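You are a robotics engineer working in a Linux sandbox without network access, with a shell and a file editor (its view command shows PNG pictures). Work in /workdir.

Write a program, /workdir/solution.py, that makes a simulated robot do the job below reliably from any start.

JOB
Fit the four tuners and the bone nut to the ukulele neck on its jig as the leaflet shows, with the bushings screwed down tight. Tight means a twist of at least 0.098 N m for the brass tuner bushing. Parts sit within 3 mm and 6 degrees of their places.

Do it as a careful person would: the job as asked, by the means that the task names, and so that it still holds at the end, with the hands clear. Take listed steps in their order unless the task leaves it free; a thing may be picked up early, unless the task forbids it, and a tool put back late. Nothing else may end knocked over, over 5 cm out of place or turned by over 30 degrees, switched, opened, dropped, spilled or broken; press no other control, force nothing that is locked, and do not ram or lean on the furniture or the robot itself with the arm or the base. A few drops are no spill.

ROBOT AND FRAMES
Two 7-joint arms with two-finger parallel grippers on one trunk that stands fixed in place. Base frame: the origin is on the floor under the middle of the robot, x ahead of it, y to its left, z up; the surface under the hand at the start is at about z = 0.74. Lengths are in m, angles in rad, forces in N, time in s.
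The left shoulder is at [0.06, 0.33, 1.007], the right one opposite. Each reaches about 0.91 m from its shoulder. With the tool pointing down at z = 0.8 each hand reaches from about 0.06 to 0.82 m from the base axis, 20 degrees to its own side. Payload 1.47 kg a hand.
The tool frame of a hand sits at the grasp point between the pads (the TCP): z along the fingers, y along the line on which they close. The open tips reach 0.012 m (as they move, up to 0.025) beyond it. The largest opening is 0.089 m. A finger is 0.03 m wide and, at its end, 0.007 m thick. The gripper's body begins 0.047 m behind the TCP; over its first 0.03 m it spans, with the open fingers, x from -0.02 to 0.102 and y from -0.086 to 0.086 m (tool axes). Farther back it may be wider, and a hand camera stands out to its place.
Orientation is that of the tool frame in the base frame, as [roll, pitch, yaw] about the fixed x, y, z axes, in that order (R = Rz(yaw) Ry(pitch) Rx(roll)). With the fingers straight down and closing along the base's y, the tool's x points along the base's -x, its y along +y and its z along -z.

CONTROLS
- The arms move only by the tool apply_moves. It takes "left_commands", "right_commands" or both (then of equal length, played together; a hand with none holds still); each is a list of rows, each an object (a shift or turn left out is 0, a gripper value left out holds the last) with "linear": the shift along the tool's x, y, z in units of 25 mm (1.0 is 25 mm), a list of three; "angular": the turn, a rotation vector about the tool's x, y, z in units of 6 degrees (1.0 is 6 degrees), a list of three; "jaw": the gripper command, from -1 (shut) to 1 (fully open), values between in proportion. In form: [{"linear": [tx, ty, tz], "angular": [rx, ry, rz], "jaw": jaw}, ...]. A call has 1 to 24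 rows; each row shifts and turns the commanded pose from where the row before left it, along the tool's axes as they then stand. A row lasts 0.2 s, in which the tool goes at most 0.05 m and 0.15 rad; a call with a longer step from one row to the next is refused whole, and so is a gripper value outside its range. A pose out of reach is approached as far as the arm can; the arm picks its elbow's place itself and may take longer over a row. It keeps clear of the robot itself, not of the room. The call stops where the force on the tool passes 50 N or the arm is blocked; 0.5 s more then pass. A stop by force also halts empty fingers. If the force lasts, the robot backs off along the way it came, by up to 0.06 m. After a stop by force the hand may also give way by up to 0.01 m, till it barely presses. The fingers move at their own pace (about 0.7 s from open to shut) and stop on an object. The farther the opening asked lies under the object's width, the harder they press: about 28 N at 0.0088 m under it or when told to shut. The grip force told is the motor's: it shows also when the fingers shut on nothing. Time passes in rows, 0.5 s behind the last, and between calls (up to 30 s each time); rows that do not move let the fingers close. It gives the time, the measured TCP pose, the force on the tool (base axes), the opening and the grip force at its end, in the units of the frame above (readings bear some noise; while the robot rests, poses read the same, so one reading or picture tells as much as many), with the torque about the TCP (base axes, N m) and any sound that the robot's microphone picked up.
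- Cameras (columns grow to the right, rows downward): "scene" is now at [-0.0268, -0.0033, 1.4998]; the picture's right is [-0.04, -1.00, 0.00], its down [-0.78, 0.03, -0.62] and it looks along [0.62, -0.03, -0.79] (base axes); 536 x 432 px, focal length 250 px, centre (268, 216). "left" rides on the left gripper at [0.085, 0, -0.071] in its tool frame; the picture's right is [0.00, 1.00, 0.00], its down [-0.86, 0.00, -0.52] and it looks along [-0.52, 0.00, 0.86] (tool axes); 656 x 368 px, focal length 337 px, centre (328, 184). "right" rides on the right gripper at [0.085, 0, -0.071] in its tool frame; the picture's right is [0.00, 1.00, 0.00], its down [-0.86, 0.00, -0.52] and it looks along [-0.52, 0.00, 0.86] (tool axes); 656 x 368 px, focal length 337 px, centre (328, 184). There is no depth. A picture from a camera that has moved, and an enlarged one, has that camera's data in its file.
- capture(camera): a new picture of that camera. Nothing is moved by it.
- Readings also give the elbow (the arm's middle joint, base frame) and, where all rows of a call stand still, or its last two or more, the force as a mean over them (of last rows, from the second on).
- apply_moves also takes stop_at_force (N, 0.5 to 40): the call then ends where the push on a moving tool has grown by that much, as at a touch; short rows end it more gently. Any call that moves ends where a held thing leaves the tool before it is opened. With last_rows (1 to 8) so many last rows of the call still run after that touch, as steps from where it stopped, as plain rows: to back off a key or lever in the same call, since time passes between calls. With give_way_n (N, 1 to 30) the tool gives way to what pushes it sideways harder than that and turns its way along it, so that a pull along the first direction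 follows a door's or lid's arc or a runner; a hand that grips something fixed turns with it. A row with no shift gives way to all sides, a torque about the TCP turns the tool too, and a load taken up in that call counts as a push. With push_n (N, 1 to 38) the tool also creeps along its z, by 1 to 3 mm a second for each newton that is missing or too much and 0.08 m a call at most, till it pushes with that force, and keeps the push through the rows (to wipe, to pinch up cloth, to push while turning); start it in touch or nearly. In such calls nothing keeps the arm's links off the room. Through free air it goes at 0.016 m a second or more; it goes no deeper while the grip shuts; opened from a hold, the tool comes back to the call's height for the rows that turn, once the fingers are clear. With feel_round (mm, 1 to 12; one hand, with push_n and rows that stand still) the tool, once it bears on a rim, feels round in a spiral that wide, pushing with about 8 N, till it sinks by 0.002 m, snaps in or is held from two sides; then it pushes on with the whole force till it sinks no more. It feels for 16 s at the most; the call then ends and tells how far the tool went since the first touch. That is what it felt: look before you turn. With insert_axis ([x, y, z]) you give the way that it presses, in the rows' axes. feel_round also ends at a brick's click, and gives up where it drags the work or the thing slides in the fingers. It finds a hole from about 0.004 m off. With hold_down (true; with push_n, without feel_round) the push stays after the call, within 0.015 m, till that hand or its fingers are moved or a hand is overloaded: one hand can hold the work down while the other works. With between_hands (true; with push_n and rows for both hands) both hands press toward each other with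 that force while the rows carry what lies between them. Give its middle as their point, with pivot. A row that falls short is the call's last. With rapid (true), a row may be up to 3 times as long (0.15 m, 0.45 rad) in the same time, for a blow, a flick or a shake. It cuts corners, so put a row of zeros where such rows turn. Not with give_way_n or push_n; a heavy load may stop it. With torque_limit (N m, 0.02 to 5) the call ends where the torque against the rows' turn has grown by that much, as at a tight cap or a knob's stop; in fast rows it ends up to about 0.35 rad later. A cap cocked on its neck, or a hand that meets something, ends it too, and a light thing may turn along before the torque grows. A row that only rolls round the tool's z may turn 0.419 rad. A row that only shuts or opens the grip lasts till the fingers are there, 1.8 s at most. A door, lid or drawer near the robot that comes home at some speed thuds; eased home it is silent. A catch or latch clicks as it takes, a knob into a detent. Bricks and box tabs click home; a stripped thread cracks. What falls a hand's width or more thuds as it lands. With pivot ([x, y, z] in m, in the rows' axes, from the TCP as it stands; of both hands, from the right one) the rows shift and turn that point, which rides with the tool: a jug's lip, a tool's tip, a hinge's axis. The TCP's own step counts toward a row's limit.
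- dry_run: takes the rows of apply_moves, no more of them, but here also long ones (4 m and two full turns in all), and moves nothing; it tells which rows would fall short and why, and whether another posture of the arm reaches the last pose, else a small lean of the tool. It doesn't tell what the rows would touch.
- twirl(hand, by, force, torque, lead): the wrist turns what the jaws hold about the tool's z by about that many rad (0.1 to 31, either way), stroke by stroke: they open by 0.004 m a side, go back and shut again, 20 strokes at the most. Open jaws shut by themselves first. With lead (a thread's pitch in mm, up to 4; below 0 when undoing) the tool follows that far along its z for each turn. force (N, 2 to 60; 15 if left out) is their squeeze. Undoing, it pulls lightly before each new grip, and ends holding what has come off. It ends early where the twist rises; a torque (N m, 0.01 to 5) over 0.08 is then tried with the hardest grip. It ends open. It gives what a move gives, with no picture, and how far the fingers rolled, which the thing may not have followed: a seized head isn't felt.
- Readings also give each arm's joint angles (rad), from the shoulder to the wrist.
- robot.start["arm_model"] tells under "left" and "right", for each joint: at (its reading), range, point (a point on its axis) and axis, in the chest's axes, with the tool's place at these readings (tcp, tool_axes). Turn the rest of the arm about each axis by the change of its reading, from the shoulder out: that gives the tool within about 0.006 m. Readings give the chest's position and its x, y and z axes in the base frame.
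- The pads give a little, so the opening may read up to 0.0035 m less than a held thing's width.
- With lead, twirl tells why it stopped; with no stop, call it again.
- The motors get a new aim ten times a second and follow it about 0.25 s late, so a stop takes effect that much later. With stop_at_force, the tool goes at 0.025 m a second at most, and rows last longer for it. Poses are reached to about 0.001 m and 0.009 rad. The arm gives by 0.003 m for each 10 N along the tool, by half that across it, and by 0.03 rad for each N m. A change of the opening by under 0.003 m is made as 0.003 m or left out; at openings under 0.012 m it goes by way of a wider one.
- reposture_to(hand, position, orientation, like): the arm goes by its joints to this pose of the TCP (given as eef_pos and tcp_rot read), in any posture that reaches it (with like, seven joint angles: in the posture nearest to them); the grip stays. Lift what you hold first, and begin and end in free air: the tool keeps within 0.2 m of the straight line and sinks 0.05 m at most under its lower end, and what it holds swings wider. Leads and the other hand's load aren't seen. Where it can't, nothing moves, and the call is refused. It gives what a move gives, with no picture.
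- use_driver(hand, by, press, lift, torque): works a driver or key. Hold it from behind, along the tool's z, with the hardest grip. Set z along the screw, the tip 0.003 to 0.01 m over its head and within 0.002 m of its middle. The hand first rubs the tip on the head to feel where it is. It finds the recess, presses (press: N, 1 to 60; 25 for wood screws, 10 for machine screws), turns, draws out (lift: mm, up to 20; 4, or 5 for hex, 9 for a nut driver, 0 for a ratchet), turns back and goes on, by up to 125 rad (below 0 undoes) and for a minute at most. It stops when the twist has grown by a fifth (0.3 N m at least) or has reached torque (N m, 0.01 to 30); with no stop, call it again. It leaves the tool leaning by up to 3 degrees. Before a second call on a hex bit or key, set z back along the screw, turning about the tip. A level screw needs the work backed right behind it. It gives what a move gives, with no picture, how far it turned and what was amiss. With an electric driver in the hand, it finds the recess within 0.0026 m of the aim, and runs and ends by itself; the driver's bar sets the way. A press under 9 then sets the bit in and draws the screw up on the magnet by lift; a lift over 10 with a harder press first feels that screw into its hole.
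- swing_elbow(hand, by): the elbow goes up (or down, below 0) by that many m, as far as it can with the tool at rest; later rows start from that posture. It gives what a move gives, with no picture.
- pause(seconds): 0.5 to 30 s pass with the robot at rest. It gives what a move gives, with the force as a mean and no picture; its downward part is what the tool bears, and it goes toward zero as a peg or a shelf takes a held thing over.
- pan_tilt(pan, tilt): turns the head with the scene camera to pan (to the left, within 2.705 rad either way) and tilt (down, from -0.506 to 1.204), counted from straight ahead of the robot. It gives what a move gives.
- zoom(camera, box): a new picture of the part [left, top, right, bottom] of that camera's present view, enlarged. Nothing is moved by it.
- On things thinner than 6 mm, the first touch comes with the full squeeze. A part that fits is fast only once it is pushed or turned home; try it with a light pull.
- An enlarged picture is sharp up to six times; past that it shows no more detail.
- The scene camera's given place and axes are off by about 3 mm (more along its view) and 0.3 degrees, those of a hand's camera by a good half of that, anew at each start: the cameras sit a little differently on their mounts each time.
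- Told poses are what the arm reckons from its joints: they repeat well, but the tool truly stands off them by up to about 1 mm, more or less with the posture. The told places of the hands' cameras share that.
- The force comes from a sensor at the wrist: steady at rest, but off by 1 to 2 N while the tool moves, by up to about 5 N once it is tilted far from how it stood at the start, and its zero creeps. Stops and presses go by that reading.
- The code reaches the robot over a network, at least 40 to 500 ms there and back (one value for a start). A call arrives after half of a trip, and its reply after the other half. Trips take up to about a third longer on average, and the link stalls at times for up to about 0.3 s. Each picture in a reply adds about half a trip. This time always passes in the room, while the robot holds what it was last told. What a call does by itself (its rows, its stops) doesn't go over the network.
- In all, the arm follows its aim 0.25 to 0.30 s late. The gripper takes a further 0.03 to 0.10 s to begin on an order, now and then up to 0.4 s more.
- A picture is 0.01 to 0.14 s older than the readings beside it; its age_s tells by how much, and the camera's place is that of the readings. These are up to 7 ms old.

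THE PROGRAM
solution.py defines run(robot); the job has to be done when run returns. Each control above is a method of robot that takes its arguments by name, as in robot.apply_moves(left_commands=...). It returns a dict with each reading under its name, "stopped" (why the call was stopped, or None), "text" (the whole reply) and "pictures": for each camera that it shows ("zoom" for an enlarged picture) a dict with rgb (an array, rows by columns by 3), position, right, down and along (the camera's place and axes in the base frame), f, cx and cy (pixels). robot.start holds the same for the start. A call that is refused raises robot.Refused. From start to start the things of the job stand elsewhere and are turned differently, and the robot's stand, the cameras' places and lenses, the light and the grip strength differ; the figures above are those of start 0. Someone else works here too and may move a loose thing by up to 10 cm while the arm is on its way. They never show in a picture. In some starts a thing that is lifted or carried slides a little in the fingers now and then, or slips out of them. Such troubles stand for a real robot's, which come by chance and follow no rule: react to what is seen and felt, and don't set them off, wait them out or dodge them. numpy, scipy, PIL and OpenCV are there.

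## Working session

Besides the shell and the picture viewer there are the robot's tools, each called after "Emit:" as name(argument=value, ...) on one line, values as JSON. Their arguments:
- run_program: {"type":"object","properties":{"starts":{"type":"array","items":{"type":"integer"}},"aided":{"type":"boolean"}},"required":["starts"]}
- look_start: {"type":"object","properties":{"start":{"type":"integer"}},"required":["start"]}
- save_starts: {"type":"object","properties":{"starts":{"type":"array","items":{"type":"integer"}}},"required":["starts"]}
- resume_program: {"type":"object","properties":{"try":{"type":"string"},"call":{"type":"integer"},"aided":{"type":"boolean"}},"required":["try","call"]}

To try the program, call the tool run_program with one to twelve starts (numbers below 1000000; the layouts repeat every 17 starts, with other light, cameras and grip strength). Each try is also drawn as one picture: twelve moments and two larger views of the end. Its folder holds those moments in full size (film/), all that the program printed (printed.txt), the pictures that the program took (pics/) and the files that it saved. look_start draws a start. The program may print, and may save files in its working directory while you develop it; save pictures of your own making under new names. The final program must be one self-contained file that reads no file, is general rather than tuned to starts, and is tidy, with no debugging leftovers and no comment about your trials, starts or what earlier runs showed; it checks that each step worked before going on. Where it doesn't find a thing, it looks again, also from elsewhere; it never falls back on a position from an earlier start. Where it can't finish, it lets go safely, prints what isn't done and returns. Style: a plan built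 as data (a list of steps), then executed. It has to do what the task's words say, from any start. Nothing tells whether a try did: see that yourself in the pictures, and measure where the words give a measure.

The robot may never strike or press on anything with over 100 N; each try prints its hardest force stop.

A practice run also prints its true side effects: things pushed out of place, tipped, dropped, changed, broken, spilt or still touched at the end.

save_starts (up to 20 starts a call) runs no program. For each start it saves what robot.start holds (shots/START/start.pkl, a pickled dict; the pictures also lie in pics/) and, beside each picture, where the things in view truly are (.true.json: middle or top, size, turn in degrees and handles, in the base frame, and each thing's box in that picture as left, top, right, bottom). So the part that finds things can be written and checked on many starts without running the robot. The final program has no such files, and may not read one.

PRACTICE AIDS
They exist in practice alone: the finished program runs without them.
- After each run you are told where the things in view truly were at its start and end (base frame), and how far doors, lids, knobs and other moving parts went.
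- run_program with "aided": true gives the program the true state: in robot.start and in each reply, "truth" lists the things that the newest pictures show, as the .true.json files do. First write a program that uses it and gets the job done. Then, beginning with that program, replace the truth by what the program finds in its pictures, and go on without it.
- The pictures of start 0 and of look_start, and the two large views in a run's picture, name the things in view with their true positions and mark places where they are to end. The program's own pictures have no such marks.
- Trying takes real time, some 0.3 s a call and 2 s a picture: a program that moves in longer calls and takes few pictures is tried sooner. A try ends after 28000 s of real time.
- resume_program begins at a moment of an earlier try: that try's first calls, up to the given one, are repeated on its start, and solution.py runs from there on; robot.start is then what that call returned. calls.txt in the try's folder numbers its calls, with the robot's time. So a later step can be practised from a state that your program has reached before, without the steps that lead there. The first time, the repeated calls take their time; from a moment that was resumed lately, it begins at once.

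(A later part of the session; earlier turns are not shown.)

View /workdir/v/a.png

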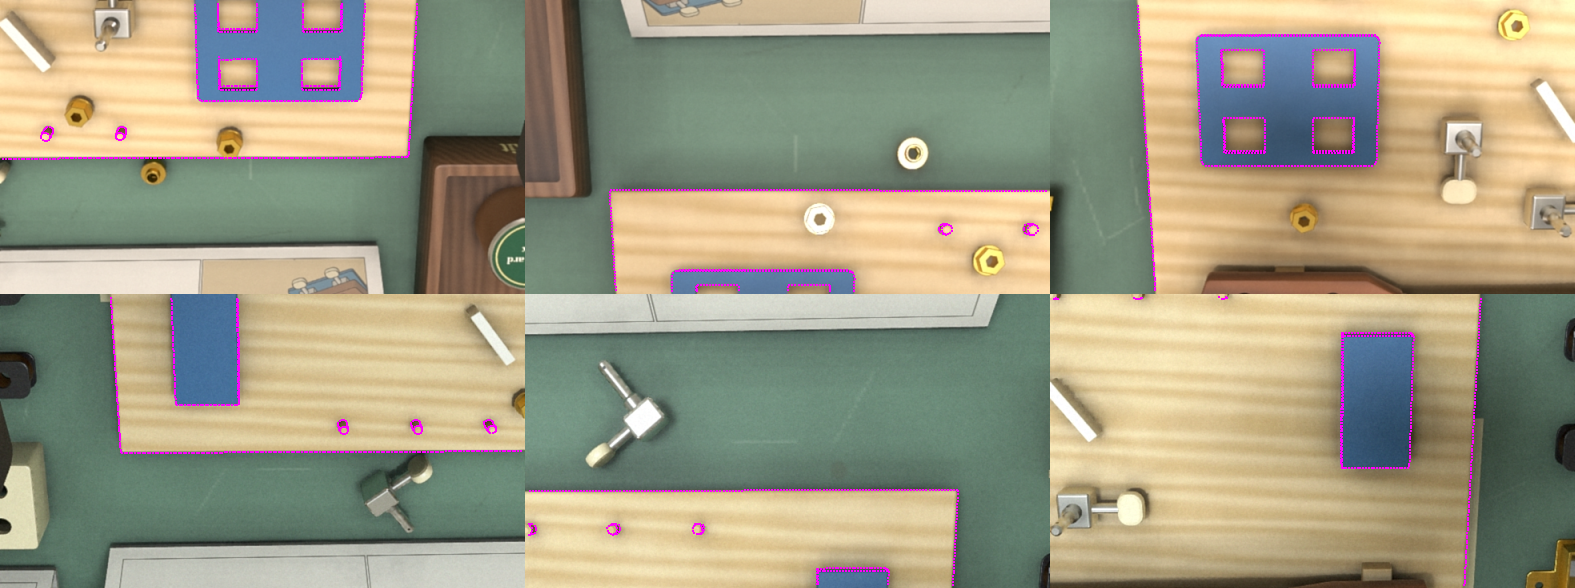

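```bash
cd /workdir && ls . src dev && wc -l src/*.py dev/*.py
```

```text
.:
dev
pics
runs
shots
solution.py
src
start0
tab.py
v

dev:
build.py
c1.py
dbg.py
e1.py
e2.py
e3.py
e4.py
ebase.py
fing.pkl
lib0.py
lib1.py
m1.py
m2.py
m3.py
m4.py
m5.py
m6.py
m7.py
meas.py
mont.py
mounts.pkl
off.py
t1.py
t2.py
t3.py
x13left.pkl

src:
a_geom.py
b_shapes.py
c_vision.py
d_arm.py
   88 src/a_geom.py
  158 src/b_shapes.py
  110 src/c_vision.py
  149 src/d_arm.py
    4 dev/build.py
    9 dev/c1.py
   26 dev/dbg.py
   71 dev/e1.py
   48 dev/e2.py
   24 dev/e3.py
   87 dev/e4.py
   46 dev/ebase.py
   53 dev/lib0.py
  109 dev/lib1.py
   20 dev/m1.py
   61 dev/m2.py
   25 dev/m3.py
   15 dev/m4.py
   43 dev/m5.py
   35 dev/m6.py
   22 dev/m7.py
  133 dev/meas.py
   15 dev/mont.py
   26 dev/off.py
   19 dev/t1.py
    7 dev/t2.py
   12 dev/t3.py
 1415 total
```

```bash
cd /workdir && cat src/a_geom.py src/b_shapes.py
```

```text
"""Fit four tuners, their bushings and the bone nut to a ukulele neck on its jig.

The hand cameras find each thing by matching a model of its edges to their pictures. The job is a
list of steps (PLAN, at the end); each step has an action and a check, and is tried again from a
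fresh look when its check fails. Lengths are in mm, angles in rad, and poses are 4 x 4 matrices in
the base frame unless told otherwise.
"""
from collections import namedtuple
from dataclasses import dataclass, field
from itertools import product

import cv2
import numpy as np
from numpy.linalg import inv, norm
from numpy.lib.stride_tricks import sliding_window_view
from scipy import ndimage
from scipy.spatial import cKDTree
from scipy.spatial.transform import Rotation


class Trouble(Exception):
    """Something did not go as meant; the step is tried again."""


# ---------------------------------------------------------------- geometry

X, Y, Z = np.eye(3)
PI = np.pi
DEG = PI / 180


def rot(vector):
    return cv2.Rodrigues(np.array(vector, float))[0]


def rotvec(matrix):
    return Rotation.from_matrix(matrix[:3, :3]).as_rotvec()


def frame(place=(0, 0, 0), axes=np.eye(3)):
    pose = np.eye(4)
    pose[:3, :3], pose[:3, 3] = axes, place
    return pose


def turned(vector, about=(0, 0, 0)):
    """The motion that turns by a rotation vector about a point."""
    axes = rot(vector)
    return frame(about - axes @ about, axes)


def moved(pose, points):
    return np.asarray(points, float) @ pose[:3, :3].T + pose[:3, 3]


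def unit(vectors):
    return np.asarray(vectors, float) / np.maximum(norm(vectors, axis=-1, keepdims=True), 1e-12)


def dot(a, b):
    return (a * b).sum(-1)


def wrap(angle, period=2 * PI):
    return (angle + period / 2) % period - period / 2


def heading(vector):
    return np.arctan2(vector[1], vector[0])


def swing(a, b):
    """The shortest rotation vector that takes direction a to direction b."""
    axis = np.cross(a, b)
    return unit(axis) * np.arctan2(norm(axis), a @ b)


def tilt(pose):
    return np.arccos(np.clip(pose[2, 2], -1, 1))


def apart(a, b):
    """Distance and angle between two poses."""
    return norm(a[:3, 3] - b[:3, 3]), norm(rotvec(inv(a) @ b))


def grid(*ranges):
    return np.stack(np.meshgrid(*ranges, indexing='ij'), -1).reshape(-1, len(ranges)).astype(float)


# ---------------------------------------------------------------- models of the things

def oblong(width, length, radius=0.0, at=(0, 0)):
    """Corners of a rounded rectangle, anticlockwise."""
    arc = np.linspace(0, PI / 2, 4) if radius else np.zeros(1)
    corners = []
    for quarter, signs in enumerate([(1, 1), (-1, 1), (-1, -1), (1, -1)]):
        angles = arc + quarter * PI / 2
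        middle = np.multiply(signs, (width / 2 - radius, length / 2 - radius)) + at
        corners.append(middle + radius * np.c_[np.cos(angles), np.sin(angles)])
    return np.vstack(corners)


def disc(radius, at=(0, 0), sides=18):
    angles = np.arange(sides) * 2 * PI / sides
    return at + radius * np.c_[np.cos(angles), np.sin(angles)]


def hexagon(flats):
    """A hexagon with two flats square to y."""
    return disc(flats / np.sqrt(3), sides=6)


def ring(outline, height):
    return np.c_[outline, np.full(len(outline), float(height))]


# Edges are rows of (start, end, normal of one face, normal of the other); planes bound a convex body.
Piece = namedtuple('Piece', 'edges planes')


def solid(*stages, pose=np.eye(4)):
    """A convex body that runs through stages of (outline, height), from below."""
    rings = [moved(pose, ring(*stage)) for stage in stages]
    nexts = [np.roll(r, -1, 0) for r in rings]
    up = np.tile(pose[:3, 2], (len(rings[0]), 1))
    sides = [unit(np.cross(b - a, c - a)) for a, b, c in zip(rings, nexts, rings[1:])]
    faces = [-up, *sides, up]
    edges = [np.stack(row, 1) for row in zip(rings, nexts, faces, faces[1:])]
    edges += [np.stack([a, b, s, np.roll(s, 1, 0)], 1) for a, b, s in zip(rings, rings[1:], sides)]
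    planes = np.vstack([np.c_[n, -dot(n, r)] for n, r in zip(faces, [rings[0], *rings])])
    return Piece(np.vstack(edges), np.unique(planes.round(6), axis=0))


def prism(outline, low, high, pose=np.eye(4)):
    return solid((outline, low), (outline, high), pose=pose)


def mouth(outline, height, facing=1):
    """The rim of a hole in a face that looks up (or down)."""
    start = ring(outline, height)
    up = np.tile(facing * Z, (len(start), 1))
    return Piece(np.stack([start, np.roll(start, -1, 0), up, up * 0], 1), None)


def border(outline, low, high):
    """Where a slab's colour ends: the foot of a wall that shows, the top of one that does not."""
    top, foot = ring(outline, high), ring(outline, low)
    out = unit(np.cross(np.roll(top, -1, 0) - top, Z))
    up = np.tile(Z, (len(top), 1))
    rows = [(top, np.roll(top, -1, 0), -out, out * 0), (foot, np.roll(foot, -1, 0), out, up * 0)]
    return Piece(np.vstack([np.stack(row, 1) for row in rows]), None)


class Shape:
    """A rigid thing: points on its edges to match in pictures, and the bodies that hide them."""

    def __init__(self, *pieces, step=1.0, crease=40 * DEG, above=-np.inf):
        self.bodies = [p.planes for p in pieces if p.planes is not None]
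        start, end, one, other = np.vstack([p.edges for p in pieces]).transpose(1, 0, 2)
        counts = np.maximum(1, np.round(norm(end - start, axis=1) / step)).astype(int)
        index = np.repeat(np.arange(len(start)), counts)
        share = np.concatenate([(np.arange(n) + 0.5) / n for n in counts])[:, None]
        points = start[index] + (end - start)[index] * share
        self.points, index = points[points[:, 2] > above], index[points[:, 2] > above]
        self.along = unit(end - start)[index]
        self.one, self.other = one[index], other[index]
        self.sharp = dot(self.one, self.other) < np.cos(crease)
        self.middle = (self.points.min(0) + self.points.max(0)) / 2
        self.radius = norm(self.points - self.middle, axis=1).max()

    def facing(self, eye):
        """Which edge points lie on an outline or a crease that is turned to the eye."""
        rays = eye[..., None, :] - self.points
        one, other = dot(rays, self.one) > 0, dot(rays, self.other) > 0
        return (one != other) | (one & self.sharp)

    def hides(self, points, eye, behind=False):
        """Which points the shape hides from the eye (with behind: also those it backs)."""
        hidden = np.zeros(len(points), bool)
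        for planes in self.bodies:
            outside = points @ planes[:, :3].T + planes[:, 3] + 0.08
            rate = (eye - points) @ planes[:, :3].T + 1e-9
            enter = np.where(rate < 0, -outside / rate, -1 if behind else 0).max(1)
            leave = np.where(rate > 0, -outside / rate, 1).min(1)
            hidden |= np.maximum(enter, -1 if behind else 0) < leave
        return hidden

    def distance(self, points):
        """About how far points are from the shape (below 0 inside)."""
        return np.min([(points @ p[:, :3].T + p[:, 3]).max(1) for p in self.bodies], axis=0)


ALONG_Y = turned(-PI / 2 * X)

# Tuner: the origin is under the middle of its gear case, z runs up the post, y to the button.
CASE_HEIGHT, POST_HEIGHT = 12.3, 39.8
TUNER = Shape(
    prism(oblong(19.6, 17.4, 1.4), 0.3, CASE_HEIGHT),
    solid((disc(4.5), CASE_HEIGHT), (disc(4.5), 18), (disc(3), 19.5)),
    solid((disc(3), 19.5), (disc(3), 38.3), (disc(1.85), POST_HEIGHT)),
    prism(disc(2.6, (0, -6.8), 12), 9, 22, ALONG_Y),
    solid(*[(oblong(18.5 - 2 * cut, 14 - 2 * cut, 6 - cut, (0, 29)), height)
            for cut, height in [(1.2, 3.7), (0, 5.3), (0, 8.3), (1.2, 9.9)]]))

# Bushing: the origin is under the middle of its shank.
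BUSHING_HEIGHT = 11.4
BUSHING = Shape(
    prism(disc(4.3), 0.1, 4), prism(disc(7.45, sides=24), 4.1, 5.1),
    prism(hexagon(11.5), 5.2, BUSHING_HEIGHT),
    mouth(hexagon(5.7), BUSHING_HEIGHT), mouth(hexagon(5.7), 0, -1), step=0.6)

# Nut: the origin is under its middle, x runs along it.
NUT_HEIGHT = 10.8
NUT = Shape(prism(oblong(36, 6), 0, NUT_HEIGHT), step=0.8)

# Neck: the origin is under the headstock between the four holes, y runs to its tip.
HEAD_HEIGHT, SLOT_Y = 12.2, -65.3
HOLES = [np.array(p) for p in product((17.5, -17.5), (-23.0, 23.0))]
NECK = Shape(
    prism(np.array([(0, 50.5), (-29, 43.4), (-29, -40.7), (-18.2, -59.5),
                    (18.2, -59.5), (29, -40.7), (29, 43.4)]), 0, HEAD_HEIGHT),
    prism(oblong(35.4, 4.9, at=(0, -59.4)), HEAD_HEIGHT, 16),
    prism(np.array([(18, -68.7), (-18, -68.7), (-23, -321.5), (23, -321.5)]), HEAD_HEIGHT, 18.6),
    *[mouth(disc(5, hole), HEAD_HEIGHT) for hole in HOLES], step=1.5)

# Jig: the origin is on the board under the middle of the pocket plate, with the neck's axes.
BOARD_HEIGHT, PLATE_HEIGHT = 18.0, 4.0
PLATE = Shape(
    border(oblong(68, 92, 3), 0, PLATE_HEIGHT),
    *[border(oblong(19.5, 21.4, at=hole)[::-1], 0, PLATE_HEIGHT) for hole in HOLES], step=1.2)


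def fingertip(opening):
    """How far the tips reach beyond the TCP: the fingers swing on links."""
    return np.sqrt(55 ** 2 - (opening / 2 - 9) ** 2) - 29.93


def fingers(opening):
    """Both fingers in the tool frame; each is a pad, a plate and a rib."""
    layers = [(29.5, 3.3, 1.1, 0, 2), (31.4, 3.7, 0, 2, 6.85), (19, 6.8, 8, 6.85, 12.3)]
    tip = fingertip(opening)
    return Shape(*[
        prism(oblong(width, 38, radius, (0, 19 + back - tip)), opening / 2 + inner, opening / 2 + outer,
              turned(half * Z) @ ALONG_Y)
        for half in (0, PI) for width, radius, back, inner, outer in layers], crease=PI, above=tip - 27)
```

```bash
cd /workdir && cat src/c_vision.py src/d_arm.py
```

```text
# ---------------------------------------------------------------- matching models to pictures

class View:
    """A picture, its camera's pose, and the (shape, pose) pairs that may be in the way."""

    def __init__(self, picture, pose, covers=()):
        self.rgb = np.asarray(picture['rgb'])
        self.pose, self.eye, self.covers = pose, pose[:3, 3], list(covers)
        self.focal = picture['f']
        self.centre = np.array([picture['cx'], picture['cy']]) - 0.5
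        self._tones = {}

    def depth(self, points):
        return (points - self.eye) @ self.pose[:3, 2]

    def pixels(self, points):
        local = (points - self.eye) @ self.pose[:3, :3]
        return local[..., :2] / np.maximum(local[..., 2:], 1) * self.focal + self.centre

    def shows(self, points, margin=3):
        pixels = self.pixels(points)
        return ((pixels > margin) & (pixels < np.array(self.rgb.shape[1::-1]) - 1 - margin)).all(-1)

    def covered(self, points):
        hidden = np.zeros(len(points), bool)
        for shape, pose in self.covers:
            back = inv(pose)
            hidden |= shape.hides(moved(back, points), moved(back, self.eye))
        return hidden

    def tones(self, blur):
        """Brightness, yellowness and redness on a log scale, where shade changes only the first."""
        if blur not in self._tones:
            smooth = cv2.GaussianBlur(self.rgb.astype(np.float32), (0, 0), blur)
            r, g, b = cv2.split(np.log(smooth + 20))
            self._tones[blur] = cv2.merge([(r + g + b) / 3, 2 * (g - b), 2 * (r - g)])
        return self._tones[blur]

    def sample(self, pixels, blur=0.8):
        return cv2.remap(self.tones(blur), pixels.astype(np.float32), None, cv2.INTER_LINEAR,
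                         borderMode=cv2.BORDER_REPLICATE)

    def edges(self, pixels, normals, reach):
        """For each pixel, the offset of the likeliest edge along its normal, and that edge's worth."""
        blur = max(0.8, round(reach / 2.5) / 2)
        count = int(reach / blur / 0.7) + 2
        steps = np.arange(-count, count + 1) * blur * 0.7
        line = pixels[:, None] + normals[:, None] * steps[:, None]
        aside = (normals[:, ::-1] * (1, -1))[:, None] * blur * 1.4
        before, on, after = (self.sample(line + k * aside, blur) for k in (-1, 0, 1))
        profile = (before + on + after) / 3
        across = norm(profile[:, 2:] - profile[:, :-2], axis=2)
        lengthwise = norm(after - before, axis=2)[:, 2:-2] / 2
        left, peak, right = across[:, :-2], across[:, 1:-1], across[:, 2:]
        worth = ((peak >= left) & (peak > right)) * peak ** 2 / (peak ** 2 + 4 * lengthwise ** 2 + 0.06 ** 2)
        near = np.exp(-0.5 * (steps[2:-2] / (0.6 * reach)) ** 2)
        best = np.arange(len(pixels)), (worth * near * peak / (peak + 0.15)).argmax(1)
        shift = (left[best] - right[best]) / np.minimum(left[best] - 2 * peak[best] + right[best], -1e-6)
        return steps[2:-2][best[1]] + 0.35 * blur * shift.clip(-1, 1), worth[best]


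def edge_gaps(view, shape, pose, reach, outline_only=False):
    """Visible edge points of a shape, the directions in which the picture tells their place,
    how far the picture's edges are off them, and what these edges are worth."""
    eye = moved(inv(pose), view.eye)
    index = np.flatnonzero(shape.facing(eye))
    index = index[view.shows(moved(pose, shape.points[index]))]
    index = index[~shape.hides(shape.points[index], eye, outline_only)]
    index = index[~view.covered(moved(pose, shape.points[index]))]
    points = moved(pose, shape.points[index])
    if len(index) < 5:
        return points[:0], points[:0], np.zeros(0), np.zeros(0)
    sideways = unit(np.cross(points - view.eye, shape.along[index] @ pose[:3, :3].T))
    pixels = view.pixels(points)
    normals = unit(sideways @ view.pose[:3, :2])
    scale = dot(view.pixels(points + 0.1 * sideways) - pixels, normals) / 0.1
    offsets, worth = view.edges(pixels, normals, max(1.6, reach * np.median(scale)))
    return points, sideways, offsets / scale, worth


Match = namedtuple('Match', 'pose score count')


def fit(sights, guess, shifts, turns, reach=3.0, axes=np.eye(3), outline_only=False):
    """Move a pose till the edges of (view, shape) pairs lie on those of the pictures. Shifts and
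    turns tell how unsure the guess is along and about the axes. The score is the share of the
    visible edges that the pictures bear out."""
    basis = np.kron(np.eye(2), axes)
    prior = basis @ np.diag(1 / np.r_[shifts, turns].clip(1e-5) ** 2) @ basis.T
    pose = guess
    rounds = np.r_[reach, np.geomspace(reach, 0.5, 3 + int(2 * np.log2(max(reach, 1)))), 0.5]
    for span in rounds:
        found = [edge_gaps(view, shape, pose, span, outline_only) for view, shape in sights]
        points, sideways, gaps, worth = (np.concatenate(column) for column in zip(*found))
        if len(points) < 12:
            return Match(pose, 0.0, 0)
        weights = worth / (1 + (gaps / (0.4 * span)) ** 2) / 0.5 ** 2
        rows = np.c_[sideways, np.cross(points - pose[:3, 3], sideways)]
        so_far = np.r_[pose[:3, 3] - guess[:3, 3], rotvec(pose @ inv(guess))]
        step = np.linalg.solve(rows.T @ (rows * weights[:, None]) + prior,
                               rows.T @ (weights * gaps) - prior @ so_far)
        pose = frame(pose[:3, 3] + step[:3], rot(step[3:]) @ pose[:3, :3])
    return Match(pose, float(np.mean(worth * np.exp(-0.5 * ((gaps - rows @ step) / 0.45) ** 2))), len(points))


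def fit_standing(views, shape, guess, reach=3.0, rise=0.5):
    """Fit a thing that rests on a known level."""
    return fit([(v, shape) for v in views], guess, (5, 5, rise), (0.003, 0.003, 0.3), reach)


# ---------------------------------------------------------------- an arm with its hand and camera

DOWN = np.diag([-1.0, 1.0, -1.0])
CAMERA_LEAN = 0.5435
CAMERA = frame((85, 0, -71), rot(-CAMERA_LEAN * Y) @ rot(PI / 2 * Z))
PICTURE, FOCAL = np.array([656, 368]), 337
WIDE_OPEN = 89.0


def tool(place, yaw=0.0, pitch=0.0):
    """A pose with the fingers down; at yaw 0 the camera is on the robot's side of them."""
    return frame(place, rot(yaw * Z) @ rot(pitch * Y) @ DOWN)


def lean_and_yaw(pose):
    lean = swing(-Z, pose[:3, 2])
    return lean, heading((rot(-lean) @ pose[:3, :3] @ DOWN)[:, 0])


class Arm:
    def __init__(self, robot, side, readings):
        self.robot, self.side, self.readings = robot, side, readings
        self.sign = 1 if side == 'left' else -1
        model = robot.start['arm_model'][side]
        chest = frame(np.multiply(readings['chest position'], 1000), np.array(readings['chest axes']).T)
        self.rest_angles, self.limits = np.array(model['at']), np.array(model['range'])
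        self.rest_points = moved(chest, np.multiply(model['point'], 1000))
        self.rest_axes = unit(np.array(model['axis']) @ chest[:3, :3].T)
        self.rest_pose = chest @ frame(np.multiply(model['tcp'], 1000), rot(rotvec(np.array(model['tool_axes']).T)))
        self.shoulder = self.rest_points[0]
        self.mount = CAMERA
        self.aim = self.pose

    def read(self, name):
        return np.array(self.readings[f'{self.side}_{name}'], float)

    @property
    def pose(self):
        return frame(self.read('eef_pos') * 1000, Rotation.from_euler('xyz', self.read('tcp_rot')).as_matrix())

    @property
    def angles(self):
        return self.read('joint angles')

    @property
    def opening(self):
        return float(self.read('grip_width')) * 1000

    def forward(self, angles):
        """The tool's pose, and a point and the axis of each joint."""
        chain, points, axes = np.eye(4), [], []
        for change, point, axis in zip(angles - self.rest_angles, self.rest_points, self.rest_axes):
            points.append(moved(chain, point))
            axes.append(chain[:3, :3] @ axis)
            chain = chain @ turned(change * axis, point)
        return chain @ self.rest_pose, np.array(points), np.array(axes)

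    def solve(self, goal):
        """Joint angles for a pose with the elbow straight up, or None if it is out of easy reach."""
        bearing = heading(goal[:3, 3] - 250 * goal[:3, 2] - self.shoulder)
        roll = wrap(self.sign * (lean_and_yaw(goal)[1] - bearing) - PI)
        angles, free = np.array([-self.sign * bearing, 0.1, 0, 1.6, 0, 1.0, roll]), [0, 1, 3, 4, 5, 6]
        for _ in range(25):
            pose, points, axes = self.forward(angles)
            error = np.r_[(goal[:3, 3] - pose[:3, 3]) / 300, rotvec(goal @ inv(pose))]
            if abs(error).max() < 1e-3:
                angles[6] = wrap(angles[6])
                inside = (angles > self.limits[:, 0] + 0.08) & (angles < self.limits[:, 1] - 0.08)
                return angles if inside.all() and angles[3] < 2.5 else None
            rates = np.c_[np.cross(axes, pose[:3, 3] - points) / 300, axes][free]
            step = np.linalg.solve(rates @ rates.T + 1e-3 * np.eye(6), rates @ error)
            angles[free] += step / max(1, abs(step).max() / 0.4)
        return None

    def call(self, name, **arguments):
        reply = getattr(self.robot, name)(**arguments)
        self.readings.update(reply)
        return reply

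    def rest(self, seconds=0.5):
        self.call('pause', seconds=seconds)

    def play(self, poses, opening=None, **options):
        """Send the tool through poses; tells why it stopped early, if it did."""
        for first in range(0, len(poses), 24):
            rows = []
            for pose in poses[first:first + 24]:
                step, self.aim = inv(self.aim) @ pose, pose
                rows.append({'linear': (step[:3, 3] / 25).tolist(), 'angular': (rotvec(step) / (6 * DEG)).tolist()})
                if opening is not None:
                    rows[-1]['jaw'] = float(np.clip(2 * opening / WIDE_OPEN - 1, -1, 1))
            stopped = self.call('apply_moves', **{self.side + '_commands': rows}, **options)['stopped']
            if stopped or 'push_n' in options:
                self.aim = self.pose
            if stopped:
                return stopped
        return None

    def line(self, goal, step=40.0):
        """Poses on the straight way to a goal, turning the way round that the wrist allows."""
        (lean0, yaw0), (lean1, yaw1) = lean_and_yaw(self.aim), lean_and_yaw(goal)
        turn, way = wrap(yaw1 - yaw0), goal[:3, 3] - self.aim[:3, 3]
        angles = self.solve(goal) if abs(turn) > 0.2 or norm(way[:2]) > 30 else None
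        if angles is not None:
            turn += 2 * PI * round((self.sign * (angles[6] - self.angles[6]) - turn) / (2 * PI))
        count = int(max(norm(way) / step, (abs(turn) + norm(lean1 - lean0)) / 0.13)) + 1
        return [frame(self.aim[:3, 3] + way * u, rot(lean0 + (lean1 - lean0) * u) @ rot((yaw0 + turn * u) * Z) @ DOWN)
                for u in np.arange(1, count + 1) / count]

    def move(self, goal, step=40.0, **options):
        return self.play(self.line(goal, step), **options)

    def shift(self, way, step=40.0, **options):
        return self.move(frame(way) @ self.aim, step, **options)

    def set_opening(self, opening):
        self.play([self.aim], opening)

    def straighten(self, goal):
        """Go to a pose in free air by the joints, so that the elbow ends straight up."""
        self.call('reposture_to', hand=self.side, position=(goal[:3, 3] / 1000).tolist(),
                  orientation=Rotation.from_matrix(goal[:3, :3]).as_euler('xyz').tolist(),
                  like=self.solve(goal).tolist())
        self.aim = goal

    def look(self, point, width):
        """An enlarged picture round a point, about that wide there."""
        camera = self.pose @ self.mount
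        local = moved(inv(camera), point)
        half = PICTURE / 2 * np.clip(width * FOCAL / local[2] / PICTURE[1], 1 / 6, 1)
        middle = np.clip(PICTURE / 2 + FOCAL * local[:2] / local[2], half, PICTURE - half)
        reply = self.robot.zoom(camera=self.side, box=np.r_[middle - half, middle + half].tolist())
        return View(reply['pictures']['zoom'], camera, [(fingers(self.opening), self.pose)])

    def calibrate(self):
        """Find how the camera sits on the hand from the outlines of the fingers."""
        sights = []
        for opening, places in [(WIDE_OPEN, [(0, -48, 0), (0, 48, 0)]), (20, [(0, 0, 12)])]:
            self.set_opening(opening)
            self.rest()
            for place in places:
                view = self.look(moved(self.pose, place), 48)
                view.covers = []
                sights.append((view, fingers(self.opening + (0.3 if opening < WIDE_OPEN else 0))))
        match = fit(sights, self.pose, (3, 3, 3), (0.004,) * 3, reach=5, outline_only=True)
        self.mount = inv(match.pose) @ self.pose @ self.mount
        return match.score
```

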